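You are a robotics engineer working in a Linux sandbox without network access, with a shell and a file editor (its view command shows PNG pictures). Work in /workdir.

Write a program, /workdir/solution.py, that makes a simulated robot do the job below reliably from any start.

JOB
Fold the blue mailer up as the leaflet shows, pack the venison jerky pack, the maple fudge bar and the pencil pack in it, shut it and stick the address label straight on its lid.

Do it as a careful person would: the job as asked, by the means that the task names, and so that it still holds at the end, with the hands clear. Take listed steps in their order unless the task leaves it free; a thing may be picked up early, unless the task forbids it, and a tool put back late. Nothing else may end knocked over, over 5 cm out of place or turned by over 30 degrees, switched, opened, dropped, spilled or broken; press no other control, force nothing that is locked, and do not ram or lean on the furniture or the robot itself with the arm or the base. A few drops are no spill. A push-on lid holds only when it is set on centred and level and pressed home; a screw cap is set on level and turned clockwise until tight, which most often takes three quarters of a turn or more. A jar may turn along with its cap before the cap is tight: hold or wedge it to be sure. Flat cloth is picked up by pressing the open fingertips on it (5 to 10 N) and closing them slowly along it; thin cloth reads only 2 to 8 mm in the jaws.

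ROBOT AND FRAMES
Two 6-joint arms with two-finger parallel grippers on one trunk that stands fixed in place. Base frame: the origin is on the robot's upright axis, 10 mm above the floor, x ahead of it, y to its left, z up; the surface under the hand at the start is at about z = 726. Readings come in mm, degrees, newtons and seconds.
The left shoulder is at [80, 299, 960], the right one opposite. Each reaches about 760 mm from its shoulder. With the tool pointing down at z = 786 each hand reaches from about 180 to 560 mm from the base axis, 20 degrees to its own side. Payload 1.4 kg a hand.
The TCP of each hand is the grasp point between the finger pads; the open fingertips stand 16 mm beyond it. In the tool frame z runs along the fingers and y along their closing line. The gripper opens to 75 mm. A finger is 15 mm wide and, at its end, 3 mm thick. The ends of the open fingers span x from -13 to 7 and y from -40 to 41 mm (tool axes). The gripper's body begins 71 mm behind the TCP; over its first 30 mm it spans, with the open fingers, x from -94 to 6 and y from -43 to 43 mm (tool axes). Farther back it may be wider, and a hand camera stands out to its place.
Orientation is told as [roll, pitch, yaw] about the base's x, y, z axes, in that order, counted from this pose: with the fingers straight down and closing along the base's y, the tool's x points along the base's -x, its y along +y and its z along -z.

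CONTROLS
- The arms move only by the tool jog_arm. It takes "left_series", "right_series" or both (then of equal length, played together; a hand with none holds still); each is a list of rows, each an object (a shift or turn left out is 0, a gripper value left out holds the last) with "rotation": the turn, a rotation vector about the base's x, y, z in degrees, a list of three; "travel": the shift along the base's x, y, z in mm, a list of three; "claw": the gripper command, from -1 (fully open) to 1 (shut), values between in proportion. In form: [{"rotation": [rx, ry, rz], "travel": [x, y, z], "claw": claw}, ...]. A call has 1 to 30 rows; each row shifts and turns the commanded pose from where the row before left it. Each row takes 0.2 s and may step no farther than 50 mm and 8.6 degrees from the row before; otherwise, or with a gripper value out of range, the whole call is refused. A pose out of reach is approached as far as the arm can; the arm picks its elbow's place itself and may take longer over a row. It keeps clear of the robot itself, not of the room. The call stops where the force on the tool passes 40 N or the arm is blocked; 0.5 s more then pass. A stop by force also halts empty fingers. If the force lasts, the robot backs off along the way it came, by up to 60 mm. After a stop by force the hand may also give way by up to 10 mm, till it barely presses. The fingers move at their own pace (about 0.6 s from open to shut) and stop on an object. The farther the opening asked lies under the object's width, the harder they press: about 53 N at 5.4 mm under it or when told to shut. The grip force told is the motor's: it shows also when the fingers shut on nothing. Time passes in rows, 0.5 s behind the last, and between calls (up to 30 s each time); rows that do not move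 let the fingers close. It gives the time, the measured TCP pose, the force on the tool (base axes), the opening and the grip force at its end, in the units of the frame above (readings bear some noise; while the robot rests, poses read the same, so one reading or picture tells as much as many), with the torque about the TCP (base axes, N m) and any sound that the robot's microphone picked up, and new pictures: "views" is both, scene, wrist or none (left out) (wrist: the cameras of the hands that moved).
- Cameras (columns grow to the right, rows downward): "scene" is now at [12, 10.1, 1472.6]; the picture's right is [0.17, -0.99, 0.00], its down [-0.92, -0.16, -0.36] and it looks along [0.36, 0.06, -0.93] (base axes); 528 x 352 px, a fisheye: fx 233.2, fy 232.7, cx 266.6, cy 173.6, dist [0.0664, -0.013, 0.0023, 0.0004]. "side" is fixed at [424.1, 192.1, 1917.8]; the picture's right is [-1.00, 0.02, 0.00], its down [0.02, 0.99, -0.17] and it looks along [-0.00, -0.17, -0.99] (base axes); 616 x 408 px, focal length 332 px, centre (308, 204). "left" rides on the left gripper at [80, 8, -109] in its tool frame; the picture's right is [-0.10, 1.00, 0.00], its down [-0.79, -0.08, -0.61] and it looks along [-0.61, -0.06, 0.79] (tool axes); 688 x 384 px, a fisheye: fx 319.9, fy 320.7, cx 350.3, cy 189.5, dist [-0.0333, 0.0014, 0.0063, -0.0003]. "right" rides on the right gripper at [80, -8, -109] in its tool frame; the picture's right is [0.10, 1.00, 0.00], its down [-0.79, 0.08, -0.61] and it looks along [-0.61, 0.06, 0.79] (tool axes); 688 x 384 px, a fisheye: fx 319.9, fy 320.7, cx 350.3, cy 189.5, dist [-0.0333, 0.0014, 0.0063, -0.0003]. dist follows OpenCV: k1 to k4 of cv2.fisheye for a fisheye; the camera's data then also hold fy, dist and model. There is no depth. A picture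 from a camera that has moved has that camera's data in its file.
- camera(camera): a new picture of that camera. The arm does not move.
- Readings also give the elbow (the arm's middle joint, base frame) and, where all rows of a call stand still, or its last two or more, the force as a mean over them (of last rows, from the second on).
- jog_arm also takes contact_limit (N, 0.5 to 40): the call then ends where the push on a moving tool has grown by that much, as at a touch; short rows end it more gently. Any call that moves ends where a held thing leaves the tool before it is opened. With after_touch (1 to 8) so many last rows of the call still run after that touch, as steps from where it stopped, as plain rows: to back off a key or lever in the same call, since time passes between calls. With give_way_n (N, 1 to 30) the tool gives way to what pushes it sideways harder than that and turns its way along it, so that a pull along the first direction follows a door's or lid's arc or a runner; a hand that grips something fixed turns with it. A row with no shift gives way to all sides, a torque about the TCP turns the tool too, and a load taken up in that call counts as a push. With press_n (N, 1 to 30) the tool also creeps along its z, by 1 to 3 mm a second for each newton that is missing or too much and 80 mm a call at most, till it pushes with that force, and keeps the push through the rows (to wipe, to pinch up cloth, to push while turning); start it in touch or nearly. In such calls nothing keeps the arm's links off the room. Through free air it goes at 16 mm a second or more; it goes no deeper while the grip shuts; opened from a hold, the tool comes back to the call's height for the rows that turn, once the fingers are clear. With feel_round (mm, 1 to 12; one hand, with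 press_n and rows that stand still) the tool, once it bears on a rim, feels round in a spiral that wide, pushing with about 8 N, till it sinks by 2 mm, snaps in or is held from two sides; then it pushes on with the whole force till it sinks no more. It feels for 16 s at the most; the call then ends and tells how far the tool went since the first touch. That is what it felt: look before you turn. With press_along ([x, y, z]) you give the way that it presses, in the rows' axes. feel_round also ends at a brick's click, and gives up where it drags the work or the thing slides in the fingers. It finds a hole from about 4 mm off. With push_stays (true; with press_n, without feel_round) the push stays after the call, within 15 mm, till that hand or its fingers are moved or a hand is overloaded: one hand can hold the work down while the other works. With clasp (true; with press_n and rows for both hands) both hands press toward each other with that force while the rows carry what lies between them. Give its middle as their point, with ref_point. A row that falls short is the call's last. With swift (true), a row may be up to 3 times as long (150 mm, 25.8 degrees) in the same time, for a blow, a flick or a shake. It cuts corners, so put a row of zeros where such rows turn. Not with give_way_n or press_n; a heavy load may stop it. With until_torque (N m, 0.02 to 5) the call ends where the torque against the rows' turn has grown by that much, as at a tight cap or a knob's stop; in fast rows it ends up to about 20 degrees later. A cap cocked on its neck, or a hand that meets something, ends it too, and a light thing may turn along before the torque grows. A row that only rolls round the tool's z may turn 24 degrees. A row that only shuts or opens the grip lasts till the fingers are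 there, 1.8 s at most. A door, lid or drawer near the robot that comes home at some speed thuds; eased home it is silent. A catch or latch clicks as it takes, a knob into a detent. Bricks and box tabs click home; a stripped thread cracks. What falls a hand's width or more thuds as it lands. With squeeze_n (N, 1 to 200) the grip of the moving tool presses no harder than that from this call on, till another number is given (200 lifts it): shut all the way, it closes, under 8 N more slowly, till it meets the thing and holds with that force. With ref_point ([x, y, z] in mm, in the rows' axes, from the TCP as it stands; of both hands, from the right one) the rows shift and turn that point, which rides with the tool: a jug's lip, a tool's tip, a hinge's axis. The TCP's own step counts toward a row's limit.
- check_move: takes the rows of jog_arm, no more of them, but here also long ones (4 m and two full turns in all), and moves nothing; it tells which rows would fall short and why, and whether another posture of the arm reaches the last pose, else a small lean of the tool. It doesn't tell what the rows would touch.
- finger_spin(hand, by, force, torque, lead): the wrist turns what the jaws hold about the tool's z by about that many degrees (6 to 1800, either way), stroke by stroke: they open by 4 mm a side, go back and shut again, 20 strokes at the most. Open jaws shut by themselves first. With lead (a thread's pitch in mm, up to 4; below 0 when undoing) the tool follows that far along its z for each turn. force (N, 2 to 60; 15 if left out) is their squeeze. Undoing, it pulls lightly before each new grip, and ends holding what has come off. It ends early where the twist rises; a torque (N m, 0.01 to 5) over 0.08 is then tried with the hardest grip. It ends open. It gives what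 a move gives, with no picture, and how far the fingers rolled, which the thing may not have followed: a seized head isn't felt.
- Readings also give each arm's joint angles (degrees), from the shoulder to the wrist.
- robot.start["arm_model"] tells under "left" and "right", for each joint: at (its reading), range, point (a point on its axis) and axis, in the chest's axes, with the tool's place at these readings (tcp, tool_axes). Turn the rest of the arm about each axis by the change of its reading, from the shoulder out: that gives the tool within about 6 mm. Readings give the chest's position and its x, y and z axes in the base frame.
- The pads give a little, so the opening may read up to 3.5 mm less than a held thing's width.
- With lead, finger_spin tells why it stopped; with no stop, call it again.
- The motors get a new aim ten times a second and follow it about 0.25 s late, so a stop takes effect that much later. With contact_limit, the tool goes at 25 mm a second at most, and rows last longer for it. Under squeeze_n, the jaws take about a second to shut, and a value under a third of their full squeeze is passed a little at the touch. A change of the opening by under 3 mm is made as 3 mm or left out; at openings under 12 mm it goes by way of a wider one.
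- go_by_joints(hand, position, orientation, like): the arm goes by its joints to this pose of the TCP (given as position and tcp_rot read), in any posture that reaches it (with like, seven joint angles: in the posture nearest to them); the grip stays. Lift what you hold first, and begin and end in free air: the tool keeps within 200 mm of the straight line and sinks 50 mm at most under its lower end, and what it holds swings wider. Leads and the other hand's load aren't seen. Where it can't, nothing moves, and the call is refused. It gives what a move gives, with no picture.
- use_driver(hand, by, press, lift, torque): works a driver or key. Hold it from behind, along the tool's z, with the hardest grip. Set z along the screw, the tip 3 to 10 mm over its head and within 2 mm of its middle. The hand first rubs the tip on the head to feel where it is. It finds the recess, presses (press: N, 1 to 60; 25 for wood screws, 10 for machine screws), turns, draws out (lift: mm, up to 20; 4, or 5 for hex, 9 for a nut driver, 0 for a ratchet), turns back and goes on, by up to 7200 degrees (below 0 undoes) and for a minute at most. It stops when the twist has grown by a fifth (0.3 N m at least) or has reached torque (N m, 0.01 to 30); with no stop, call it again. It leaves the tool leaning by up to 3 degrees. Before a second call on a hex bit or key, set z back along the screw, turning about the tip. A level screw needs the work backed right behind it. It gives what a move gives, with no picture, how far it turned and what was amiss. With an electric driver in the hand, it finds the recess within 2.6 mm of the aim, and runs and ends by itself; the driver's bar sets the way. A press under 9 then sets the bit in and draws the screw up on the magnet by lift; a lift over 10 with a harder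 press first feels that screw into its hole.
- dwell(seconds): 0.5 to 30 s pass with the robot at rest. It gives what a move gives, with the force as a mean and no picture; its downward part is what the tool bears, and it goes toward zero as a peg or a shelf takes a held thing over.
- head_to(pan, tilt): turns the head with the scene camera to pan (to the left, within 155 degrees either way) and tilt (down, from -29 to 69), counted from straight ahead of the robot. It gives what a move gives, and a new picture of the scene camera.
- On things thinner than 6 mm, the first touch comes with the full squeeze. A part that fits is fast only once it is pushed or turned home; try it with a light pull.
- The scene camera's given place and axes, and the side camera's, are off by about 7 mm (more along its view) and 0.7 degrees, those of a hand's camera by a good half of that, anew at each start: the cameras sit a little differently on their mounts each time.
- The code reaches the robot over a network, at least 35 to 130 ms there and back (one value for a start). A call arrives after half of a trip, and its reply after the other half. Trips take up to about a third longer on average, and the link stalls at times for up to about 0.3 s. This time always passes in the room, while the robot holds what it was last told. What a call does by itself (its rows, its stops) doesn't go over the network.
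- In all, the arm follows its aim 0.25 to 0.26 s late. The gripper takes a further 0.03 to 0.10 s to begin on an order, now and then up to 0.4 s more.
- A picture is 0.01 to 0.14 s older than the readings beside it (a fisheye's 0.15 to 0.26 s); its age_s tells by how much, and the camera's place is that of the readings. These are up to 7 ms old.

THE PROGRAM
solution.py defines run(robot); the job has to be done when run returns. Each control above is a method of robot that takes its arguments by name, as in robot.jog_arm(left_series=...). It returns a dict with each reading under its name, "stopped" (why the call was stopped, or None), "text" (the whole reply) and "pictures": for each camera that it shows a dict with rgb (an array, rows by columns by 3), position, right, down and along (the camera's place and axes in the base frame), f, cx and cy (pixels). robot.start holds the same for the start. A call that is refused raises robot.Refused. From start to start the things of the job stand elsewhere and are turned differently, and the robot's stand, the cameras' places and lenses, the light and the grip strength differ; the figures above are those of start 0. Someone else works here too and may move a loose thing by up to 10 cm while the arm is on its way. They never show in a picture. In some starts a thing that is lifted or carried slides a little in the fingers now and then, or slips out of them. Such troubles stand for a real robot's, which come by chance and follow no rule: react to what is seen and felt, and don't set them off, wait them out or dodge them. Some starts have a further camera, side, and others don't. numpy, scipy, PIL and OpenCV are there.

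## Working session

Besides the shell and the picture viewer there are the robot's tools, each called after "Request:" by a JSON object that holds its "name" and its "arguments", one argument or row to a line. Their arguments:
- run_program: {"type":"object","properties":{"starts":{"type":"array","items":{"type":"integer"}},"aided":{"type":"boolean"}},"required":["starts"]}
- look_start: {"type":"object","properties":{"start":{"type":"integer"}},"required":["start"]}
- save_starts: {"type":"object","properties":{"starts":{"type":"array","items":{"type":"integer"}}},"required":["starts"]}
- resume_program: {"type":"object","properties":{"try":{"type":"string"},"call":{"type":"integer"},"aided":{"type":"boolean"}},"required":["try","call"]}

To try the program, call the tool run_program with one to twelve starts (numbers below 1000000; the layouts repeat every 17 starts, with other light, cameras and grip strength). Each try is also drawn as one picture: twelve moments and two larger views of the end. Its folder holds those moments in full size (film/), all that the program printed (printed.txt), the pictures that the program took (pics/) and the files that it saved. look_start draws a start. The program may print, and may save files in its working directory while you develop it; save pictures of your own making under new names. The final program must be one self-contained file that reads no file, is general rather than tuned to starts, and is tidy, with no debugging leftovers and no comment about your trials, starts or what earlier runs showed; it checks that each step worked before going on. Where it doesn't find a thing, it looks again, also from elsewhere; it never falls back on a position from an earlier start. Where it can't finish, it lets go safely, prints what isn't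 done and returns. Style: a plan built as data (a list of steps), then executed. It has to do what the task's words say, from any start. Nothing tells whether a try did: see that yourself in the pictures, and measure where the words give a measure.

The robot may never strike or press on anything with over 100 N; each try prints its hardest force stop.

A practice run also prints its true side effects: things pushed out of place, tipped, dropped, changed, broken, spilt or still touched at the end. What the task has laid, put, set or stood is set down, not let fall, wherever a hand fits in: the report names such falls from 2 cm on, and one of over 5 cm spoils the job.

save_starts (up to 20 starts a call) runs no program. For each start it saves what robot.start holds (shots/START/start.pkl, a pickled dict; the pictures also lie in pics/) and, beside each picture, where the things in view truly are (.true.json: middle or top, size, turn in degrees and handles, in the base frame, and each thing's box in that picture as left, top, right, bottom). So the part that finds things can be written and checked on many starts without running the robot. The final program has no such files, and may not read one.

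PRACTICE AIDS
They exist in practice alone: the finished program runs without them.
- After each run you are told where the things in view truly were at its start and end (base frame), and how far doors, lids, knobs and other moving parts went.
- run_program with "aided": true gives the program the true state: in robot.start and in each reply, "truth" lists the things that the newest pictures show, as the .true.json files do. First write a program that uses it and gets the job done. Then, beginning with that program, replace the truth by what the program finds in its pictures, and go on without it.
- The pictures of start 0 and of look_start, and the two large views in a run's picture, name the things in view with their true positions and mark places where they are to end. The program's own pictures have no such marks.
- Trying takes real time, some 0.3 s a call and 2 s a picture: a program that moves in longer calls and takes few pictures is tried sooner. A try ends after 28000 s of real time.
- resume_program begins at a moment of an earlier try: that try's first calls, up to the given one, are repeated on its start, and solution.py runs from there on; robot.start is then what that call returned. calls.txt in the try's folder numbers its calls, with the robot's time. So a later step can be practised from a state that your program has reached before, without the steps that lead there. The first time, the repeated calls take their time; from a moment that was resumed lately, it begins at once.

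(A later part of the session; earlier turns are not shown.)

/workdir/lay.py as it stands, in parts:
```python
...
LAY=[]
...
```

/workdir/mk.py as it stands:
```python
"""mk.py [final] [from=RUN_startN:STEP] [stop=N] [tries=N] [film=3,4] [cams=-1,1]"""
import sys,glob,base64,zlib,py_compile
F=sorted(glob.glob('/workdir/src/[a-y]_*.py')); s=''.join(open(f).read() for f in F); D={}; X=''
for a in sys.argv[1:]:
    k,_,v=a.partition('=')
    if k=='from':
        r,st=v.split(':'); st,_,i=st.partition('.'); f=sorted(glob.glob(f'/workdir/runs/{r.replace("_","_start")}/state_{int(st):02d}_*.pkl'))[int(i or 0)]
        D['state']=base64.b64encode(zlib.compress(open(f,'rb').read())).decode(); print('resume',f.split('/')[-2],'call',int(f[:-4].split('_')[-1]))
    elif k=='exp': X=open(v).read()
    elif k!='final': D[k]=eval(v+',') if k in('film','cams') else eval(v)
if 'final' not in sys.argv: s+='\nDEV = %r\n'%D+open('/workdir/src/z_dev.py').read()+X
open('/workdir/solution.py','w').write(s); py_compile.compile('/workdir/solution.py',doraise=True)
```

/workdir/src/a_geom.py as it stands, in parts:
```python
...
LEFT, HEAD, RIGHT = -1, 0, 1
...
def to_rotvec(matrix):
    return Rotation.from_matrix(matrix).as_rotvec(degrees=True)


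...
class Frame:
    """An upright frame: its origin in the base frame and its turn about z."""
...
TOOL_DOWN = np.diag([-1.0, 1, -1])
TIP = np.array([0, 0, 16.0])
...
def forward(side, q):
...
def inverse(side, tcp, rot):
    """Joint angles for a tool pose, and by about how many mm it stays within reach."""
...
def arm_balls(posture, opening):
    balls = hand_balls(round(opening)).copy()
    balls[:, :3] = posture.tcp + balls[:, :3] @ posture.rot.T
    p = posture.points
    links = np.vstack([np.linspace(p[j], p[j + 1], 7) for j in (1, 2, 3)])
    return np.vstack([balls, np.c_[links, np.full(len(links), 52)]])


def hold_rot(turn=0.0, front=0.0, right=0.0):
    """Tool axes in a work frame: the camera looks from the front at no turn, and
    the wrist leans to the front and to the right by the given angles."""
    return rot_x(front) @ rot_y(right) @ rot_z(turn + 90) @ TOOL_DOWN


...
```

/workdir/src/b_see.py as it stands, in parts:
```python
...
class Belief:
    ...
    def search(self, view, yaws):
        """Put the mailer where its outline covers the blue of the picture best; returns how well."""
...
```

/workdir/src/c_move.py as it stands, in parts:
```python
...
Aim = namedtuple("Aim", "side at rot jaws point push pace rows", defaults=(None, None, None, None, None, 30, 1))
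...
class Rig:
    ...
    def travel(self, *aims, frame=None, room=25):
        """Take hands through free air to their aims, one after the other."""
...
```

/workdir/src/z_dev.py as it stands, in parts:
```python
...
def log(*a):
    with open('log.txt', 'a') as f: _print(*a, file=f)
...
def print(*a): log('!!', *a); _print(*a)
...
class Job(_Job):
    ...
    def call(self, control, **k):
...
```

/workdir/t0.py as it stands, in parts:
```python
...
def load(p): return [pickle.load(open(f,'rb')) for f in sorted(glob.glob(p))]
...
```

```bash
cd /workdir; ls exp; cat exp/e6.py; echo ------; cat exp/e7.py; echo -----; sed -n '/^def main/,$p' runs/044*/solution.py
```

```text
c1.py
cal11.py
cal16.py
cal3.py
e1.py
e2.py
e3.py
e4.py
e5.py
e5_old.py
e6.py
e7.py
lib0.py
lib1.py
state.py
x1.py
def H(s,*a,**k): return R(*a,**k) if s>0 else L(*a,**k)
def hold(d,s,u=35,v=25,F=30):
    d.go(H(s,[s*u,v,120],O(0,s*10,0),0,TIP),H(s,[s*u,v,10]),H(s,[s*u,v,3],v=4),H(s,None,None,None,None,DN(F)),tag='hold')
def away(d,s,v=0):
    p=d.at(HS[s>0])
    d.go(H(s,None,None,None,None,Z0),H(s,[p[0],p[1],130]),H(s,[s*220,v,130],O(),None,TIP),tag='away',views='wrist')
def front1(d):
    U=55
    d.go(M(R([U,-60,150],O(90,1.5,-90),75,[0,-37.5,16]),L([-85,45,80],O(0,25,180),0)),R([U,-61,10]),R([U,-61,3],v=4),R(None,None,None,None,DN(20)),R(),tag='down')
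    d.go(R([U,-59,3],None,0,n=3),R(n=4),squeeze_n=10,tag='close',views='wrist')
    d.go(R(None,O(90,33,90)),R(n=20),tag='r33',views='wrist')
    d.go(R(None,None,75,n=3),R(None,O(90,10,90),None,None,Z0),R([U,-65,60]),tag='rel',views='wrist',squeeze_n=200)
    d.frame()
def front2(d):
    U=55; P=arc([U,-59,1.5],[0,-1,0])
    d.go(R([U,-137,60],RY(25)@O(90,8,-90),75,[0,37.5,16])); hold(d,-1)
    d.go(R([U,-137,40],RY(25)@O(90,8,-90),75,[0,37.5,16]),R([U,-137,5],v=12),R([U,-123,5],v=6),*[R(P(a,65+(a-20)/14,1)-[0,0,13],RY(25)@O(90,8-(a-20)*8/70,-90)) for a in range(20,91,10)],tag='a90',views='wrist')
    d.go(*[R(P(a,59,1.5)) for a in range(100,151,10)],R(n=24),tag='150',views='wrist')
    d.go(*[R(P(a,59,1.5)) for a in range(140,79,-20)],R([U,-75,110]),tag='rel',views='wrist')
    d.frame()
def fear(d,s):
    P=arc([s*95,-59,45],[s,0,0],[0,1,0])
    d.go(H(s,P(0,35)+[0,-16,65],O(-s*78),75,TIP),H(s,P(0,35)+[0,-16,0],v=20),tag='ear',views='wrist')
    d.go(H(s,P(12,35),None,0,n=5),H(s,n=4),squeeze_n=12,tag='grip')
    d.go(*[H(s,P(a,35),O(s*(a-90))) for a in range(18,145,6)],tag='144',views='wrist')
    d.dwell(5)
    d.go(*[H(s,P(a,35),O(s*(a-90))) for a in range(138,85,-6)],H(s,None,None,20,n=2),H(s,P(90,35)+[0,0,65]),tag='rel',views='wrist')
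    d.frame()

def pinch(d,s,u,V,W=75,A=35,tilt=0):
    h=HS[s>0]; lean=3.0; Q=lambda l:RY(s*l)@RX(tilt)@O()
    d.go(H(s,[s*u,V,120],Q(lean),W,[6*(tilt>0),s*W/2,16]),H(s,[s*u,V,10]),H(s,[s*u,V,2.5],v=4),H(s,None,None,None,None,DN(22)),H(s,n=2),tag='down',squeeze_n=200)
    for i in range(0 if d.until else 6):
        Rm=d.read(h)[1]; F=np.array(d.r[h+'_ft_force'])@Rm; T=np.array(d.r[h+'_ft_torque'])@Rm
        share=s*1000*T[0]/F[2]/(W/2); log('   lean %.1f share %.2f'%(lean,share))
        if 0.3<share<0.8: break
        lean+=np.clip(share-0.55,-1,1)*0.9
        d.go(H(s,None,Q(lean)),H(s,n=2),tag='lvl')
    d.go(H(s,[s*(u-2),V,2.5],None,W-18,n=1),H(s,n=3),squeeze_n=9,tag='close',views='wrist')
    d.go(H(s,None,Q(-A)),H(s,n=18),tag='pinch',views='wrist')
    d.go(H(s,None,None,75,n=3),H(s,None,Q(-10),None,None,Z0),H(s,[s*(u+4),V,40]),tag='rel',views='wrist',squeeze_n=200)
    d.frame()
def bear(d,s):
    V=85; P=arc([s*95,V,1.5],[s,0,0])
    pinch(d,s,86,V,70,tilt=8)
    if not d.until and d.T['blue mailer %s back ear'%HS[s>0]]['now']<8 and 'dry' not in d.r: raise Stop
    d.go(H(s,[s*156,V,40],O(0,s*10,0),60,[0,-s*30,16])); hold(d,-s,50,80,20)
    d.go(H(s,[s*156,V,4],v=12),H(s,[s*143,V,4],v=6),*[H(s,P(a,50+(a-20)/18,1)-[0,0,11]) for a in range(20,91,10)],tag='a90',views='wrist')
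    d.go(*[H(s,P(a,43,0)) for a in range(100,151,10)],H(s,n=24),tag='150',views='wrist')
    d.go(*[H(s,P(a,43,1.5)) for a in range(140,79,-20)],H(s,[s*110,V,110]),tag='rel',views='wrist')
    away(d,-s); d.frame()
def crank(d,s,a0,a1,l0,rel):
    P=arc([s*95,59,1.5],[0,1,0]); r=46; b=40
    d.go(H(s,P(a0+b,r)+[0,-10,55],O(0,l0,90),30,TIP),H(s,P(a0+b,r),v=15),H(s,None,None,0,n=3),tag='grip',views='wrist',squeeze_n=200)
    d.go(*[H(s,P(a+b,r),O(0,l0-(a-a0),90)) for a in np.linspace(a0,a1,14)[1:]],H(s,n=15),tag='crank',views='wrist')
    if rel:
        d.go(*[H(s,P(a+b,r),O(0,l0-(a-a0),90)) for a in np.linspace(a1,a1*.55,6)[1:]],H(s,None,None,30,n=2),H(s,P(a1*.55+b,r)+[0,-20,50]),tag='rel',views='wrist')
        d.frame()


def roll(d,s):
    V=-4; Q=lambda l:RY(s*l)@RX(30)@O()
    def X(u,z,*a,**k): return H(s,[s*u,V,z],*a,**k)
    C=arc([s*98,V,1.5],[s,0,0]); T=arc([s*98,V,74.5],[0,0,1],[-s,0,0])
    def G(pi,po):
        pi=np.array(pi,float);po=np.array(po,float); e=po-pi; w=min(np.hypot(*e),75); e/=np.hypot(*e); m=pi+e*w/2
        return X(m[0],m[1],Q(np.degrees(np.arctan2(-e[1],e[0]))),w)
    def GT(a,r=52): p=T(a,r); p=np.array([s*p[0],p[2]]); return G(p,p+[65,-37.5])
    d.go(*[H(s,C(a,130)) for a in (10,20,30,40,50)[1+s:]],v=10,tag='a50',views='wrist')
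    d.go(*[H(s,C(a,128),Q(30)) for a in (60,70,80,90,97)],v=15,tag='a90',views='wrist')
    d.go(H(s,T(30,52)),H(s,n=8),v=3,tag='t30',views='wrist')
    d.go(M(GT(30),n=4),H(s,n=2),GT(45),H(s,n=8),v=3,tag='t45',views='wrist')
    d.go(GT(60),GT(75),G((44,72),(104,42)),v=5,tag='t90',views='wrist')
    d.go(G((47,50),(99,34)),G((58,28),(99,24)),G((68,15),(100,15)),H(s,n=2),v=6,tag='e',views='wrist')
    d.go(X(90,16,Q(2),18),H(s),X(95,16,Q(4),0),H(s,n=4),v=10,tag='f',views='wrist')
    d.go(X(94,16,Q(0),14),H(s,n=2),X(94,10,v=3),H(s,None,None,None,None,DN(18)),H(s,n=8),tag='press',views='wrist')

def WG(s,a,l,w=48,h=66,dv=0,op=None,tilt=29):
    r=np.radians(a); p=np.array([s*(87+w*np.cos(r)),-w*np.sin(r),h])
    return H(s,RX(l)@p+[0,59+dv,74.5],RX(l)@RZ(s*(90-a))@RX(tilt)@O(),op,TIP)
def W2(*a,n=1,v=30,**k): return M(WG(1,*a,**k),WG(-1,*a,**k),n=n,v=v)
def CP(dl,ph,s=37.5,U=10,F=None,op=None):
    a,b=np.radians([dl,ph]); K=np.array([59-114.5*np.cos(a),74.5+114.5*np.sin(a)])
    pr=K+s*np.array([np.cos(a),-np.sin(a)])+1.3*np.array([np.sin(a),np.cos(a)])
    pf=K-s*np.array([np.cos(b),np.sin(b)])+1.3*np.array([-np.sin(b),np.cos(b)])
    m=(pr+pf)/2; e=pr-pf; l=np.degrees(np.arctan2(e[1],e[0]))
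    return R([U,*m],RX(l)@O(90),min(75,np.hypot(*e)) if op is None else op,TIP,None if F is None else RX(l)@np.array(DN(F)))
def anvil(ph):
    b=np.radians(ph); a=np.radians(np.arange(0,18.4,.1))
    return np.degrees(a[np.argmin(abs((114.5*np.sin(a)+.5)*np.cos(b)-(119.3-114.5*np.cos(a))*np.sin(b)-1.3))])
def main(d):
    B=dict(fw=90,bw=90,lfe=90,rfe=90,lbe=90,rbe=90,low=90,row=90,lwt=90,rwt=90,liw=90,riw=90,llw=90,rlw=90,l=45)
    d.ex('llw rlw',**B); U=10
    LP=arc([U,59,74.5],[0,-1,0])
    d.go(M(WG(1,92,45,op=12),n=3),WG(1,92,45,50,100),R([125,-40,115]),R([190,-20,170],RX(30)@O(20)),R([150,-20,215],RX(15)@O(90),75),R(LP(45,152,-14),RX(12)@O(90),75,[0,37.5,16]),R(LP(45,152,-1.3),v=8),tag='top',views='both')
    d.go(M(WG(-1,92,45,op=12),n=3),WG(-1,92,45,50,100),L([-125,-40,115]),L([-200,-40,130],RY(-30)@O(-90)),tag='leave',views='both')
    d.frame(); d.ex('l tf',l=90)
    d.go(*[R(LP(a,152,-1.3)) for a in range(40,0,-5)],CP(0.5,0),tag='flat',views='both')
    d.frame(); d.ex('l tf lwt low liw llw lbe')
    d.go(L([-150,35,130],RY(-20)@O(),0),L([-95,35,90]),L([-95,35,75],v=6),L(None,None,None,None,DN(25)),tag='pin',views='both')
    d.frame()
    U=-10
    def T(v,z,l,F=None,**k): return R([U,v,z],RX(l)@RY(30)@O(90),0,TIP,None if F is None else [0,F,0],**k)
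    A=arc([U,-55.5,80],[0,-1,0],[0,0,-1])
    d.go(M(R([10,-60,100]),L(None,None,None,None,DN(25))),T(-104,95,15),*[M(T(*A(a,48,4)[1:],15+a/4),v=8) for a in range(0,41,10)],R(n=15),tag='b50',views='both')
    d.go(T(*A(15,50)[1:],20),T(-132,66,20),T(-130,38,20),T(-112,38,22),v=15,tag='round',views='both')
    d.go(T(-107,42,22,3),T(-102,52,22,5),T(-95,66,20,5),v=5,tag='up',views='both')
    d.go(T(-85,78,20),T(-68,80,20,4),v=5,tag='in1',views='both')
    d.go(T(-48,80,20),R(n=5),v=5,tag='in2',views='both')
    d.go(T(-45,62,20),T(-45,62,20,1),v=5,tag='dn1',views='both')
    P=arc([-72,59,74.5],[0,-1,0]); d.ex('',l=44,tf=112)
    d.go(L(None,None,None,None,Z0),L([-115,30,110]),L([-115,20,160],RY(-28)@O()),L(P(56,70,-3)),tag='over',views='both')
    d.ex('l tf')
    d.go(*[L(P(a,70,-3)) for a in (50,45,40,35,30,26)],v=5,tag='lid',views='both')
    d.go(M(T(-52,84,20,0),L(P(20,70,-3)),v=5),T(-75,100,20),T(-75,130,20),R([160,-60,150]),tag='out',views='both')
    d.go(*[L(P(a,70,-3)) for a in (15,10,5,0)],L(None,None,None,None,DN(15)),L(n=5),v=5,tag='home',views='both')
    d.go(L(None,None,None,None,Z0),L([-90,-10,130]),L([-200,-40,130],RY(-30)@O(-90)),tag='end',views='both')
------
def main(d):
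    d.c=np.array([381,-385,726.]); d.M=RZ(-88); d.ex(' '.join(['base','fw','bw','l','tf']+[a+b for a in 'lr' for b in ('fe','be','lw','ow','wt','iw')]))
    l=30; Q=RX(l)@RY(35)@O(-90); n=RX(l)@[0,-1,0]
    def T(v,z,w,**k): return R(np.array([0,v,z])+n*w/2,Q,w,[-8,0,16],**k)
    d.go(R([-100,-10,170],O(0),40),R([0,-10,170],O(-90)),T(-45,130,40),T(-45,81,40),tag='pre',views='both')
    d.go(T(-21,79,40),T(-21,77,20),R(n=2),v=6,tag='in',views='wrist')
    d.go(T(-21,76,12,n=2),T(-21,75.5,0,n=2),R(n=4),tag='grip',views='wrist')
    d.go(T(-21,90,0),v=3,tag='l15',views='wrist')
    d.go(T(-15,110,0),v=3,tag='l35',views='wrist')
    d.go(T(-5,135,0),v=4,tag='l60',views='wrist')
    d.go(T(-5,175,0),v=6,tag='l100',views='both')
    d.c=np.array([462,-19,726.]); d.M=RZ(-82); U=15
    d.ex('',fw=90,bw=90,lfe=90,rfe=90,lbe=90,rbe=90,low=90,row=90,lwt=90,rwt=90,liw=90,riw=90,llw=90,rlw=90,l=91,tf=90)
    def T(v,z,l,w=0,**k): return R([U,v,z],RX(l)@RY(35)@O(-90),w,[-8,0,16],**k)
    d.go(T(-37,170,45),M(T(-28,125,60),L([-90,10,130],RY(-30)@O(-90),0)),tag='above',views='both')
    d.go(T(-30,106,60),v=4,tag='z90',views='both')
    d.go(T(-33,94,60),v=3,tag='z80',views='both')
    d.go(L([U,32,100]),L([U,32,78],v=5),L(None,None,None,None,DN(8)),L(n=5),tag='press',views='both')
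    d.go(T(-33,97,60,10,n=3),R(n=2),tag='open',views='both')
    d.go(T(-70,105,60,10),v=4,tag='back',views='both')
    d.go(M(T(-85,120,60,10),L(None,None,None,None,Z0)),L([-60,10,130]),tag='off',views='both')
-----
def main(d):
    d.frame(); d.ex('riw rwt row liw lwt low lfe rfe',fw=90,bw=90,lfe=90,rfe=90,lbe=90,rbe=90)
    Q=RX(30)@O()
    d.go(M(L([-95,-4,120],Q,30,TIP),R([262,-4,70],RY(30)@Q,0,TIP)),L([-95,-4,35]),L(None,None,0,n=4),tag='grip',views='wrist')
    d.go(L([-103,-4,37],RY(-14)@Q),R([255,-4,50]),R([215,-4,50],v=15),tag='lift',views='wrist')
    d.go(M(R([220,-4,48]),L([-95,-4,35],Q),n=12),L(None,None,None,None,DN(15)),tag='under',views='wrist')
    d.frame(); roll(d,1)
    d.go(M(R(None,None,30,None,Z0),L(None,None,30,None,Z0),n=3),M(R([95,-4,120]),L([-95,-4,120])),M(R([200,-4,140],O()),L([-200,-4,140],O())),tag='rel',views='both')
```

```bash
cd /workdir; grep -n "def O\|def arc\|def RX\|def RY\|def RZ\|def DN\|def M\|def R(\|def L(" -A2 exp/lib1.py | head -60; cat fake.py; cat sl.py; cat show.py; cat lay.py | head -30
```

```text
10:def RX(a): return rod([1,0,0],np.radians(a))
11:def RY(a): return rod([0,1,0],np.radians(a))
12:def RZ(a): return rod([0,0,1],np.radians(a))
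13-def rv(R): return Rot.from_matrix(R).as_rotvec(degrees=True)
14-def log(*a):
--
49:def O(turn=0,lean=0,toward=0):
50-    """tool orientation in mailer frame: camera toward -v at turn 0; hand (wrist) leans by lean toward azimuth (0=+u,90=+v)"""
51-    return RZ(toward)@RY(lean)@RZ(-toward)@RZ(turn+90)@R0
--
159:def L(*a,**k): return dict(l=a,**k)
160:def R(*a,**k): return dict(r=a,**k)
161-def S(p=None,lean=None,w=None,face=None,**k):
162-    """both hands mirrored; lean>0 outward; face: offset of ref point outward from TCP"""
--
168:def M(*ds,**k):
169-    for x in ds: k.update(x)
170-    return k
--
172:def DN(n): return [0,0,-n]
173:def arc(H,e,n=(0,0,1)):
174-    H,e,n=map(np.array,(H,e,n))
175-    def P(a,r,o=0):
"""kinematic dry run of the dev build: fake.py starts..."""
import pickle,numpy as np,os,sys,time,glob,cv2
from scipy.spatial.transform import Rotation as Rot
from lay import LAY
EDGE={2:290,8:280,9:265,4:265,10:265,15:265,13:250,7:230}; LEAF={12:620,5:680,6:670,16:680,0:720,1:710}
class Fake:
    class Refused(Exception): pass
    def __init__(s,st):
        s.start=pickle.load(open(f'/workdir/shots/{st}/start.pkl','rb')); s.start['fake']=1; s.r=dict(s.start,text='',stopped=None,truth=list(LAY[st].values())); s.n=0; s.pics=0
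    def jog_arm(s,**k):
        for h in ('left','right'):
            p=np.array(s.r[h+'_position']); R=Rot.from_euler('xyz',s.r[h+'_tcp_rot'],degrees=True)
            for row in k.get(h+'_series',[]):
                assert np.linalg.norm(row['travel'])<=50 and np.linalg.norm(row['rotation'])<=8.6
                p=p+row['travel']; R=Rot.from_rotvec(row['rotation'],degrees=True)*R
                if 'claw' in row: s.r[h+'_grip_width']=round(37.5*(1-row['claw']),1)
            s.r[h+'_position']=p; s.r[h+'_tcp_rot']=R.as_euler('xyz',degrees=True)
        s.r['t']+=.6+.2*max(len(k.get(h+'_series',[])) for h in ('left','right')); s.n+=1
        return dict(s.r)
    def camera(s,**k): s.pics+=1; return dict(s.r)
    head_to=dwell=camera
def patch(G,st):
    L=LAY[st]; J,B,Frame,lat=G['Job'],G['Belief'],G['Frame'],G['lattice']; z=L['blue mailer']['centre'][2]-1
    fr=lambda n,h=0:Frame([*L[n]['centre'][:2],z+h],L[n]['yaw'])
    def cal(s):
        s.overview(); s.belief.mean[84:88]=[*fr('blue mailer').origin,L['blue mailer']['yaw']]; s.facts.add('calibrated'); e=EDGE.get(st,212); x=LEAF.get(st,780)
        s.table=np.float32([[e,-700],[900,-700],[900,700],[e,700]])
        s.clutter=np.vstack([fr('maple fudge bar').to_base(lat([-82,-132,0],[82,132,20],14)),fr('address label').to_base(lat([-58,-18,0],[75,110,80],16)),lat([x,-230,z],[x+60,200,z+260],20)])
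        G['table_layout']=lambda *a:(s.table,s.clutter)
    J.calibrate=cal; B.update=lambda *a:1; B.agreement=lambda *a:1; J.holds=lambda *a:None
    class V:
        def __init__(s,side,*a): s.side=side
        def mask_robot(s,*a): pass
    G['View']=V; B.place=lambda *a:None
    if os.path.exists('/workdir/fake2.py'): exec(open('/workdir/fake2.py').read(),dict(locals(),np=np))
if __name__=='__main__':
    for st in sys.argv[1:]:
        os.system(f'rm -rf /tmp/dry/{st}'); os.makedirs(f'/tmp/dry/{st}'); os.chdir(f'/tmp/dry/{st}'); G={}; exec(compile(open('/workdir/solution.py').read(),'/workdir/solution.py','exec'),G); patch(G,int(st))
        t=time.time(); f=Fake(int(st)); G['run'](f); o=''
        for l in open('log.txt'):
            if l[:2]=='==': k=l.split()[1]
            if 'drag to' in l: w=l.replace('[',' ').replace(']',' ').split(); o+=' %s:(%.0f,%.0f,%s)'%(k,float(w[2]),float(w[3]),w[5])
        print(st,'calls',f.n,'pics',f.pics,'sim %.0f cpu %.0f'%(f.r['t'],time.time()-t),o)
"""sl.py steps...: slack of each step over places (r = reach, 1-6 joint, p = plate; upper case left hand)"""
from t0 import *
import fake
J=Job(fake.Fake(11)); far=cKDTree(np.zeros((1,3)))
def state(k):
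    S,B,A,P=pickle.load(open(sorted(glob.glob('/tmp/dry/11/state_%02d_*'%k))[0],'rb')); vars(J).update(S); vars(J.belief).update(B); J.places={k:Frame(*f) for k,f in P.items()}
def worst(poses,F):
    W=[]
    for s,tcp,rot,op in poses:
        q,m=inverse(s,F.to_base(tcp),F.axes@rot); d=np.minimum(q-JOINT_RANGE[:,0],JOINT_RANGE[:,1]-q)
        W+=[(m,NAME[s][0].upper()+(str(d.argmin()+1) if 2*d.min()<=m and d.argmin()!=2 else 'r')),(gap(arm_balls(forward(s,q),op),far),NAME[s][0].upper()+'p')]
    return min(W)
XS=range(330,500,20)
if __name__=='__main__':
  print('          '+''.join('%7d'%x for x in XS))
  for k in map(int,sys.argv[1:]):
    state(k)
    for y in (0,-70):
        o=''
        for x in XS:
            F=Frame([x,y,728],-90); J.belief.expect_at(F); o+='%5.0f%s'%worst(tool_poses(PLAN[k].acts(J),count=40),F)
        print('%2d y%4d  '%(k,y)+o)
"""show.py RUN_N cols scale [-e] calls... (a-b ranges, optional :lrs)"""
from t0 import *
run='/workdir/runs/'+sys.argv[1].replace('_','_start'); ims=[]; edges='-e' in sys.argv
for sp in sys.argv[4:]:
    if sp=='-e': continue
    if '_' in sp: run='/workdir/runs/'+sp.replace('_','_start'); continue
    k,_,cs=sp.partition(':'); a,_,b=k.partition('-')
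    for f in sorted(glob.glob(run+'/p*.pkl')):
        n=int(f.split('/')[-1][1:-6])
        if int(a)<=n<=int(b or a) and f[-5] in (cs or 'lrs'):
            B,v=pic(f); im=draw(B,v) if edges else v.picture['rgb'][:,:,::-1].copy()
            im=cv2.rotate(im,1) if v.side else cv2.resize(im[50:242,92:436],(688,384),interpolation=cv2.INTER_CUBIC)
            cv2.putText(im,'%d%s'%(n,f[-5]),(4,30),0,1,(0,255,255),2); ims.append(im)
mont(ims,int(sys.argv[2]),float(sys.argv[3]))
import json,glob
LAY=[]
for s in range(17):
    T={}
    for f in glob.glob(f'/workdir/shots/{s}/pics/*.true.json'):
        for t in json.load(open(f))['things']: T[t['name']]=t
    LAY.append(T)
```

```bash
cd /workdir; cat runs/059*/log.txt | grep -v "^ *[0-9]* blue" | head -60; python3 -c "
from lay import LAY
for k in LAY:
    L=LAY[k] if isinstance(LAY,dict) else k
    print(k if isinstance(LAY,dict) else '', {n[:9]:(tuple(int(x) for x in t['centre'][:2]),int(t.get('yaw',0))) for n,t in L.items() if 'centre' in t and 'mailer ' not in n})
"
```

```text
CASE 0 0 0 0 3
   66 t107 l [-1.2 -2.3  6.5] err [-1.2 -2.3 -0.5] F [-0.7  0.5  1.3] g 0.0
   pressed [-1.6 -2.5  1.3] [-2.2 -2.9  6.1]
   d [0, -45, 0] tip [  2.2 -32.1   2.4] on card [ 6.1 41.9] F [0.1 5.5 5.8]
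   d [-45, 0, 0] tip [-32.2 -42.    2. ] on card [-3.  36.7] F [5.5 1.8 5.5]
   d [0, 45, 0] tip [-46.7 -11.5   1.2] on card [-12.6  44.3] F [-1.7 -5.   4.5]
   d [45, 0, 0] tip [-11.5  -6.4   1.4] on card [-2.9 51.8] F [-5.2 -4.8  5.7]
t: 116.7
left_position: [380.7, 47.8, 745.3]
left_tcp_rot: [1.6, 2.7, 0.1]
left_ft_force: [-4.8, 5.2, 5.7]
left_ft_torque: [0.03, -0.06, -0.03]
left_grip_width: 0.0
left_finger_force: 41.0
left_joint angles: [34.6, 55.6, 0.0, 78.1, 49.4, 89.8, 34.7]
left_elbow: [256.1, 165.0, 1109.1]
right_position: [321.2, -109.2, 927.6]
right_tcp_rot: [7.7, -17.2, 74.2]
right_ft_force: [2.9, 2.1, 0.6]
right_ft_torque: [-0.01, 0.05, -0.02]
right_grip_width: 0.0
right_finger_force: 37.3
right_joint angles: [32.4, 12.0, 0.0, 102.5, 57.7, 72.9, -41.8]
right_elbow: [123.0, -260.0, 1217.8]
left joints allow a turn
   lifted [-3.9 -1.  35.9]
CASE 0 13 0 0 3
   74 t121 l [ 1.8 -1.9  8.3] err [ 1.8 -1.9  1.3] F [-1.3 -0.1  2. ] g 0.0
   pressed [ 2.  -1.8  3.2] [-2.2 -3.4  5.5]
   d [0, -45, 0] tip [  7.  -26.6   3.9] on card [ 8.2 44.2] F [0.3 4.  6.8]
   d [-45, 0, 0] tip [-22.8 -33.9   3.2] on card [-0.1 38.9] F [3.7 1.5 6.4]
   d [0, 45, 0] tip [-39.3 -10.3   2.8] on card [-6.2 41.6] F [-1.  -5.   5.1]
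   d [45, 0, 0] tip [-4.6 -3.2  3.2] on card [ 6.5 54.2] F [-5.2 -2.7  5. ]
   lifted [ 0.1 -0.3 39.9]
CASE 0 13 0 60 3
   82 t136 l [ 1.1 -1.   7.8] err [ 1.1 -1.   0.8] F [ 0.6 -0.2  1.5] g 60.2
   pressed [ 1.  -1.2  2.8] [-2.1 -3.8  6.7]
   d [0, -45, 0] tip [  4.8 -26.9   3.5] on card [ 7.6 44.5] F [1.1 3.6 5.2]
   d [-45, 0, 0] tip [-22.9 -30.9   5.3] on card [-0.8 39.5] F [4.  1.2 6.3]
   d [0, 45, 0] tip [-43.4  -7.3   3.3] on card [-10.1  44.9] F [-1.3 -4.6  3.9]
   d [45, 0, 0] tip [-5.1 -1.7  3.6] on card [ 1.2 57. ] F [-4.3 -2.8  4. ]
   lifted [-1.5 -1.6 40.7]
CASE 0 13 0 60 6
   90 t150 l [1.4 0.1 8.6] err [1.4 0.1 1.6] F [-0.7 -0.3  1.8] g 60.2
   pressed [ 1.5 -0.2  2.7] [-1.9 -1.9  7.7]
   d [0, -45, 0] tip [  6.  -20.8   3.4] on card [ 8.1 46.9] F [0.5 6.5 8.1]
   d [-45, 0, 0] tip [-17.5 -23.6   5.7] on card [-0.1 42.2] F [ 6.7  1.3 10.2]
      94 penc[492, 454, 737] y-76 t0 mapl[415, 432, 737] y-74 t0 veni[338, 410, 737] y-72 t0 blue[317, 128, 727] y-129 t0
   d [0, 45, 0] tip [-37.1  -8.3   3.5] on card [-8.4 44.8] F [-0.  -4.2  6.2]
   d [45, 0, 0] tip [-8.5 -4.9  4.3] on card [-0.6 50.4] F [-4.3 -2.8  6. ]
   lifted [-0.6 -0.3 40.4]
CASE 0 30 0 0 3
   98 t165 l [ 0.8 -2.3  7.2] err [ 0.8 -2.3  0.2] F [-2.8 -0.7  2.6] g 0.0
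   pressed [ 0.9 -1.6  5. ] [-2.  -4.1  6. ]
   d [0, -45, 0] tip [  5.8 -28.4   5.6] on card [10.  42.2] F [0.  2.8 3.3]
   d [-45, 0, 0] tip [-20.3 -27.8   4.7] on card [ 2.6 36.9] F [4.5 1.1 5.4]
   d [0, 45, 0] tip [-39.   -1.4   5. ] on card [-10.1  37.7] F [-0.9 -4.1  5.8]
   d [45, 0, 0] tip [-3.1  1.   4.9] on card [15.6 59.9] F [-3.4 -2.9  4.5]
   lifted [-1.1  0.6 41.6]
CASE 0 15 15 0 3
 {'blue mail': ((344, 66), -126), 'venison j': ((338, 408), -72), 'maple fud': ((415, 430), -74), 'pencil pa': ((492, 452), -76), 'address l': ((300, -380), -94), 'treat tra': ((415, 430), -74)}
 {'blue mail': ((377, -14), -138), 'venison j': ((362, 382), -142), 'maple fud': ((410, 317), -144), 'pencil pa': ((457, 253), -146), 'address l': ((345, -442), -89), 'label fee': ((386, -442), -89), 'treat tra': ((410, 317), -144)}
 {'blue mail': ((453, -109), -42), 'venison j': ((606, 253), 99), 'maple fud': ((527, 243), 97), 'pencil pa': ((448, 234), 95), 'address l': ((404, -452), -102), 'label fee': ((444, -460), -102), 'treat tra': ((527, 243), 97)}
 {'blue mail': ((375, 26), -102), 'venison j': ((339, 407), -55), 'maple fud': ((406, 450), -57), 'pencil pa': ((473, 494), -59), 'address l': ((373, -387), -59)}
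 {'blue mail': ((418, 33), -85), 'venison j': ((652, 446), 113), 'maple fud': ((577, 417), 111), 'pencil pa': ((502, 389), 109), 'address l': ((393, -334), -126)}
 {'blue mail': ((339, -25), -73), 'venison j': ((483, 369), -4), 'maple fud': ((492, 448), -6), 'pencil pa': ((500, 528), -8), 'address l': ((428, -342), -65)}
 {'blue mail': ((240, -170), -107), 'venison j': ((407, 231), -39), 'maple fud': ((460, 291), -41), 'pencil pa': ((513, 351), -43), 'address l': ((293, -535), -71)}
 {'blue mail': ((384, -113), -109), 'venison j': ((284, 289), -82), 'maple fud': ((363, 296), -84), 'pencil pa': ((443, 304), -86), 'address l': ((378, -419), -78), 'treat tra': ((363, 296), -84)}
 {'blue mail': ((438, -55), -113), 'venison j': ((423, 403), 164), 'maple fud': ((398, 327), 162), 'pencil pa': ((373, 250), 160), 'address l': ((449, -411), -120), 'label fee': ((484, -431), -120), 'treat tra': ((398, 327), 162)}
 {'blue mail': ((424, -51), -81), 'venison j': ((502, 323), -91), 'maple fud': ((582, 319), -93), 'pencil pa': ((662, 315), -95), 'address l': ((437, -420), -116), 'label fee': ((474, -438), -116), 'treat tra': ((582, 319), -93)}
 {'blue mail': ((439, -34), -80), 'venison j': ((525, 415), 120), 'maple fud': ((454, 378), 118), 'pencil pa': ((383, 341), 116), 'address l': ((376, -412), -98), 'label fee': ((416, -418), -98), 'treat tra': ((454, 378), 118)}
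 {'blue mail': ((352, -4), -89), 'venison j': ((437, 415), -109), 'maple fud': ((512, 386), -111), 'pencil pa': ((586, 357), -113), 'address l': ((381, -385), -88)}
 {'blue mail': ((262, -180), -84), 'venison j': ((415, 198), -14), 'maple fud': ((437, 275), -16), 'pencil pa': ((460, 352), -18), 'address l': ((295, -488), -96)}
 {'blue mail': ((439, -124), -108), 'venison j': ((594, 281), 102), 'maple fud': ((515, 267), 100), 'pencil pa': ((436, 253), 98), 'address l': ((438, -474), -105)}
 {'blue mail': ((354, -22), -56), 'venison j': ((442, 288), 19), 'maple fud': ((419, 365), 17), 'pencil pa': ((396, 442), 15), 'address l': ((332, -450), -92), 'treat tra': ((419, 365), 17)}
 {'blue mail': ((423, -10), -82), 'venison j': ((531, 293), -62), 'maple fud': ((603, 328), -64), 'pencil pa': ((675, 363), -66), 'address l': ((422, -466), -98)}
 {'blue mail': ((315, -69), -73), 'venison j': ((536, 314), 75), 'maple fud': ((460, 337), 73), 'pencil pa': ((383, 360), 71), 'address l': ((352, -402), -104)}
```

```bash
cd /workdir; cat t0.py | head -40; grep -n "other arm" -B6 -A3 runs/057_start12/log.txt | cut -c1-260 | head -50; sed -n '60,68p' runs/057_start12/calls.txt | cut -c1-400
```

```text
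import pickle,glob,time,sys
exec(''.join(open(f).read() for f in sorted(glob.glob('/workdir/src/[a-y]_*.py'))))
np.set_printoptions(precision=2,suppress=True,linewidth=200)
def mounts(S):
    out={}
    for s in SIDES:
        p,R=read_pose(S,s); e,A=given_pose(S['pictures'][NAME[s]]); out[s]=((e-p)@R,R.T@A)
    return out
def views(B,d,F={}):
    q={s:inverse(s,*read_pose(d,s))[0] for s in SIDES}; Z=np.zeros(3)
    balls=np.vstack([arm_balls(forward(s,B.from_reading(s,q[s],F.get(s,Z))),d[NAME[s]+'_grip_width']) for s in SIDES])
    V=[View(s,d['pictures'][n],q.get(s),F.get(s,Z)) for s,n in NAME.items() if n in d['pictures']]
    for v in V: B.place(v); v.mask_robot(balls)
    return V
def load(p): return [pickle.load(open(f,'rb')) for f in sorted(glob.glob(p))]
def draw(B,v,sc=1):
    im=cv2.resize(np.ascontiguousarray(v.picture['rgb'][:,:,::-1]),None,fx=sc,fy=sc,interpolation=cv2.INTER_CUBIC)
    i,P,g,f=v.match_edges(*B.poses(),3)
    for q,x in zip(v.project(P),f): cv2.circle(im,tuple(np.int32(((q+.5)*sc-.5)*16)),16,(0,0,255) if np.isnan(x) else (0,255,0) if abs(x)<1.2 else (0,255,255),-1,cv2.LINE_AA,4)
    return im
def mont(ims,cols,sc=1):
    H=max(i.shape[0] for i in ims);W=max(i.shape[1] for i in ims); M=np.zeros((-(-len(ims)//cols)*H,cols*W,3),np.uint8)
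    for k,im in enumerate(ims): M[k//cols*H:k//cols*H+im.shape[0],k%cols*W:k%cols*W+im.shape[1]]=im
    cv2.imwrite('/workdir/v/a.png',cv2.resize(M,None,fx=sc,fy=sc,interpolation=cv2.INTER_AREA))
TN={'front':'front wall','back':'back wall','lid':'lid','tuck':'tuck flap','front ear':'front ear','back ear':'back ear','wing':'lid wing','outer':'outer wall','ridge':'wall top','inner':'inner wall'}
def tname(p): return 'blue mailer '+(TN[p] if isinstance(p,str) else NAME[p[1]]+' '+TN[p[0]])
def bel(st):
    B=Belief(None); B.mounts,B.mean,B.cov=pickle.load(open(f'/workdir/v/b{st}.pkl','rb')); return B
def pic(f,B=None):
    d=pickle.load(open(f,'rb'))
    if B is None: B=Belief(d['mounts']); B.mean=d['mean'].copy(); B.fix_errors()
    v=View(d['side'],d['picture'],d['reading'],d['push'],d['cast']); B.place(v); v.mask_robot(d['balls']); v.T=d['T']; return B,v
1-== 0 find the blank and learn the arms' errors  call 0 t0
2-   63 inspect 0.97 [ 260.6 -176.9  724.8  -83.5] err [-1.4  3.1 -1.2  0.5]  fit 0.97
3-== 1 lift the front wall's edge  call 63 t95
4-   drag to [384.9 -44.  724.8] -95
5:      64 ['left hand out of reach, approached as far as the arm can: row 6 (row 6: the arm would meet the other arm; short by 6.0 mm and 0.0 degrees)']
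6-!! lift the front wall's edge: a pose was out of reach
7-   69 inspect 0.97 [ 260.7 -176.7  724.8  -83.5] err [-1.3  3.3 -1.2  0.5]  fit 0.98
8-== 1 lift the front wall's edge  call 69 t103
9-   drag to [384.8 -45.6 724.8] -96
10:      70 ['left hand out of reach, approached as far as the arm can: row 6 (row 6: the arm would meet the other arm; short by 8.0 mm and 0.0 degrees)']
11-!! lift the front wall's edge: a pose was out of reach
12-   75 inspect 0.97 [ 260.1 -177.1  724.8  -83.5] err [-1.9  2.9 -1.2  0.5]  fit 0.98
13-== 1 lift the front wall's edge  call 75 t112
14-   drag to [386.1 -45.6 724.8] -96
15:      76 ['left hand out of reach, approached as far as the arm can: row 6 (row 6: the arm would meet the other arm; short by 9.0 mm and 0.0 degrees)']
16-!! lift the front wall's edge: a pose was out of reach
17-   81 inspect 0.97 [ 260.2 -177.1  724.8  -83.5] err [-1.8  2.9 -1.2  0.5]  fit 0.97
18-== 1 lift the front wall's edge  call 81 t121
60 94.7 s jog_arm
61 94.8 s camera
62 94.9 s camera
63 95.0 s camera
64 99.5 s jog_arm
65 101.7 s jog_arm
66 103.3 s jog_arm
67 103.4 s camera
68 103.5 s camera
```

```bash
cd /workdir; cat > exp/x2.py <<'EOF'

def experiment(job):
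    job.call("dwell",seconds=.5); rng=np.random.default_rng(1); out=[]
    G=Frame([400,0,job.belief.table],-90)
    for k in range(14):
        try:
            job.travel(Aim(LEFT,[-260,0,160],hold_rot(0),0,TIP),frame=G)
            job.travel(Aim(RIGHT,[60,0,130],hold_rot(rng.uniform(-90,90),rng.uniform(0,40),rng.uniform(-5,30)),rng.choice([0,60]),TIP),frame=G)
            job.travel(Aim(LEFT,[-240,0,130],hold_rot(rng.uniform(-90,90),rng.uniform(0,40),-rng.uniform(-5,30)),rng.choice([0,60]),TIP),frame=G)
        except Trouble as e: log(e); continue
        for j in range(10):
            d=job.arms[RIGHT].pose[0]+rng.uniform([-90,0,-70],[70,0,90])-job.arms[LEFT].pose[0]
            r=job.robot.check_move(left_series=[{'travel':list(d*0.13)}]+[{'travel':list(d*0.03)}]*29)
            out.append((job.arms[LEFT].pose,job.arms[RIGHT].pose,job.arms[LEFT].opening,job.arms[RIGHT].opening,d,r['text']))
    pickle.dump(out,open('probe.pkl','wb'))
    job.travel(Aim(LEFT,[-260,0,160],hold_rot(0),0,TIP),frame=G)
    a=job.arms[LEFT]
    for d in ([0,0,12],[8,0,-6],[0,0,1]):
        job.call('jog_arm',left_series=[{'travel':d}]); log('before',a.pose[0]-a.sent[0])
        r=job.call('go_by_joints',hand='left',position=list(a.sent[0]),orientation=list(Rotation.from_matrix(a.sent[1]@TOOL_DOWN).as_euler('xyz',degrees=True)))
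        log('after',job.t,a.pose[0]-a.sent[0],to_rotvec(a.pose[1]@a.sent[1].T))
        for z in (20,-20,-20,20):
            job.call('jog_arm',left_series=[{'travel':[0,0,z/2]}]*2); log('   ',a.pose[0]-a.sent[0])
EOF
python3 mk.py from=057_12:1 exp=exp/x2.py
```

```text
resume 057_start12 call 63
```

Request:
{"name": "resume_program", "arguments": {
  "try": "057_start12",
  "call": 63,
  "aided": true
}}

```text
start 12: the program ran to its end; ended at 237 s after 202 calls; force stops 0; side effects: none; picture: runs/060_start12/film.png
truly, at the start (base frame, mm): blue mailer middle [262.0, -180.0, 727.0], turned -84.0 degrees; venison jerky pack middle [415.0, 198.0, 738.0], turned -14.0 degrees; blue mailer inside top [266.0, -179.0, 729.0], turned -84.0 degrees; maple fudge bar middle [437.0, 275.0, 738.0], turned -16.0 degrees; pencil pack middle [460.0, 352.0, 738.0], turned -18.0 degrees; address label middle [295.0, -488.0, 801.0], turned -96.0 degrees; blue mailer back wall middle [357.0, -169.0, 727.0], turned to -0.0 degrees (shut 90.0, open 0.0); blue mailer lid middle [450.0, -158.0, 727.0], turned to -0.0 degrees (shut 90.0, open 0.0); blue mailer right back ear middle [369.0, -290.0, 727.0], turned to 0.0 degrees (shut 90.0, open 0.0); blue mailer left back ear middle [342.0, -48.0, 727.0], turned to 0.0 degrees (shut 90.0, open 0.0); blue mailer right lid wing middle [463.0, -272.0, 727.0], turned to 0.0 degrees (shut 90.0, open 0.0); blue mailer left inner wall middle [238.0, 33.0, 727.0], turned to 0.0 degrees (shut 90.0, open 0.0); blue mailer right outer wall middle [277.0, -314.0, 727.0], turned to -0.0 degrees (shut 90.0, open 0.0); blue mailer left lid wing middle [437.0, -45.0, 727.0], turned to 0.0 degrees (shut 90.0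, open 0.0); blue mailer left wall top middle [242.0, -6.0, 727.0], turned to 0.0 degrees (shut 90.0, open 0.0); blue mailer left outer wall middle [247.0, -46.0, 727.0], turned to -0.0 degrees (shut 90.0, open 0.0)
truly, at the end (base frame, mm): blue mailer middle [262.0, -180.0, 727.0], turned -84.0 degrees; venison jerky pack middle [415.0, 198.0, 738.0], turned -14.0 degrees; blue mailer inside top [266.0, -179.0, 729.0], turned -84.0 degrees; maple fudge bar middle [437.0, 275.0, 738.0], turned -16.0 degrees; pencil pack middle [460.0, 352.0, 738.0], turned -18.0 degrees; address label middle [295.0, -488.0, 801.0], turned -96.0 degrees; blue mailer left lid wing middle [437.0, -45.0, 727.0], turned to 0.0 degrees (shut 90.0, open 0.0); blue mailer left back ear middle [342.0, -48.0, 727.0], turned to 0.0 degrees (shut 90.0, open 0.0); treat tray middle [437.0, 275.0, 730.0], turned -16.0 degrees; blue mailer lid middle [450.0, -158.0, 727.0], turned to -0.0 degrees (shut 90.0, open 0.0); blue mailer back wall middle [357.0, -169.0, 727.0], turned to -0.0 degrees (shut 90.0, open 0.0); blue mailer left outer wall middle [247.0, -46.0, 727.0], turned to -0.0 degrees (shut 90.0, open 0.0); blue mailer left wall top middle [242.0, -6.0, 727.0], turned to 0.0 degrees (shut 90.0, open 0.0); blue mailer tuck flap middle [540.0, -148.0, 727.0], turned to -0.0 degrees (shut 90.0, open 0.0); blue mailer left inner wall middle [238.0, 33.0, 727.0], turned to 0.0 degrees (shut 90.0, open 0.0); blue mailer right lid wing middle [463.0, -272.0, 727.0], turned to 0.0 degrees (shut 90.0, open 0.0)
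truly, parts that move: blue mailer back wall turns from 90 (shut) to 0 (open) degrees: -0 at the start, -0 to -0 on the way, -0 at the end; blue mailer lid turns from 90 (shut) to 0 (open) degrees: -0 at the start, -0 to -0 on the way, -0 at the end; blue mailer right back ear turns from 90 (shut) to 0 (open) degrees: 0 at the start, 0 to 0 on the way, 0 at the end; blue mailer left back ear turns from 90 (shut) to 0 (open) degrees: 0 at the start, 0 to 0 on the way, 0 at the end; blue mailer right lid wing turns from 90 (shut) to 0 (open) degrees: 0 at the start, 0 to 0 on the way, 0 at the end; blue mailer left inner wall turns from 90 (shut) to 0 (open) degrees: 0 at the start, 0 to 0 on the way, 0 at the end; blue mailer right outer wall turns from 90 (shut) to 0 (open) degrees: -0 at the start, -0 to -0 on the way, -0 at the end; blue mailer left lid wing turns from 90 (shut) to 0 (open) degrees: 0 at the start, 0 to 0 on the way, 0 at the end
```

```bash
cd /workdir; cat runs/060*/log.txt | cut -c1-200; cat > t9.py <<'EOF'
from t0 import *
P=pickle.load(open('runs/060_start12/probe.pkl','rb')); print(P[0][-1][:700]); D=[]
for l,r,ol,orr,d,txt in P:
    m=re.search(r'rows? (\d+)[^;]*other arm',txt)
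    if not m: print('none',txt[:80]); continue
    k=int(m[1]); p=l[0]+d*(0.13+0.03*(k-1.5))
    a=forward(-1,inverse(-1,p,l[1])[0]); b=forward(1,inverse(1,*r)[0]); A,B=arm_balls(a,ol),arm_balls(b,orr)
    C=cdist(A[:,:3],B[:,:3])-B[:,3]-A[:,3:]; i,j=np.unravel_index(C.argmin(),C.shape); D.append((a,b,ol,orr,C.min(),i if i<len(A)-21 else i-len(A),j if j<len(B)-21 else j-len(B)))
print(' '.join('%.0f(%d,%d)'%x[4:] for x in D))
EOF
python3 t9.py
```

```text
before [-0.3  0.1  8.5]
after 222.6 [-0.2  0.2  1.4] [-0.1  0.1  0.3]
    [-0.4  0.  17.3]
    [-0.7 -1.   0.7]
    [ -0.8  -0.7 -19. ]
    [-0.4 -1.  -1.6]
before [ 7.  -0.8 -5.5]
after 228.0 [ 1.4 -0.7 -0.9] [-0.1  0.1  0.2]
    [-0.1 -0.6 18.7]
    [-1.1  0.4  1.2]
    [ -0.5   0.3 -17.8]
    [ 0.1 -0.4 -1.2]
before [ 0.1 -0.1 -0.8]
after 233.4 [ 0.2 -0.2 -1. ] [-0.1  0.2  0.2]
    [ 0.3  0.1 18.4]
    [-1.2 -0.3  1.1]
    [  0.5   0.1 -18. ]
    [-0.3  0.7 -2.1]
left hand would fall short: row 23, 24, 25, 26, 27, 28, 29, 30 (row 23: the arm would meet the other arm; short by 5.0 mm and 0.0 degrees; no clear posture reaches the last pose from here; it does with the tool turned by [-21.0, -21.0, 4.0] degrees about the base axes)
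none every row is in reach
none every row is in reach
none every row is in reach
none every row is in reach
none every row is in reach
none every row is in reach
none every row is in reach
none every row is in reach
none every row is in reach
none every row is in reach
none every row is in reach
none every row is in reach
none left hand would fall short: row 22, 23, 24, 25, 26, 27, 28, 29, 30 (row 22: join
none every row is in reach
none every row is in reach
none every row is in reach
none every row is in reach
none every row is in reach
none every row is in reach
none every row is in reach
-23(31,49) -27(29,51) -18(29,52) -15(31,56) -26(31,56) -24(14,58) -29(29,51) -25(25,56) -16(10,54) -27(29,44) -1(0,54) -14(0,-1) 8(0,1) 3(0,54) -32(0,-1) -2(0,0) -1(0,-1) -4(20,54) 0(0,54) 1(0,0) -25(12,57) -20(31,2) -26(31,54) -32(-1,0) -22(3,0) -9(26,0) -17(14,54) -27(29,1) -36(3,0) -39(3,0) -18(14,54) -21(31,54) -12(25,58) -24(31,54) -12(31,-1) -12(31,56) -19(25,54) 17(30,-9) -18(52,54) -7(-1,0) -18(23,38) -18(0,0) -11(17,54) -23(15,54) -13(29,54) -17(18,54) -18(10,53) -12(11,58) 2(27,0) -12(25,54) -2(29,38) -14(31,54) -9(31,47) -4(27,0) -8(24,42) -12(29,47) 5(27,0) -17(31,0) -9(3,0) -7(3,0) -26(23,0) -24(23,0) -22(25,0) -8(30,54) -6(-1,0) -1(31,54) -0(31,56) 2(29,58) 10(25,54) -5(31,56) -11(31,58) 0(31,54) -1(30,47) 10(31,54) -3(30,54) 1(31,-1) -16(3,0) -31(-1,0) -25(10,54) -30(-1,0) -24(0,-1) 27(27,54) 11(27,58) 27(27,54) 46(27,54) 24(27,54) 33(27,54) 28(27,-1) 15(-1,58) 13(27,54) 17(25,54) -0(31,42) 7(31,48) 7(31,54) 1(30,54) -1(30,54) -0(31,54) -8(31,47) -2(57,47) -6(31,47) -27(0,3) -17(20,52) -24(0,26) -27(0,3) -27(0,3) -27(0,3) -29(0,53) -38(0,-1) -22(0,26) -39(0,-2) -5(0,0) -33(0,3) -38(0,-2) 9(0,0) -6(0,1) -21(0,2) -8(0,0) -23(0,0) -32(0,-1) -4(0,-1)
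```

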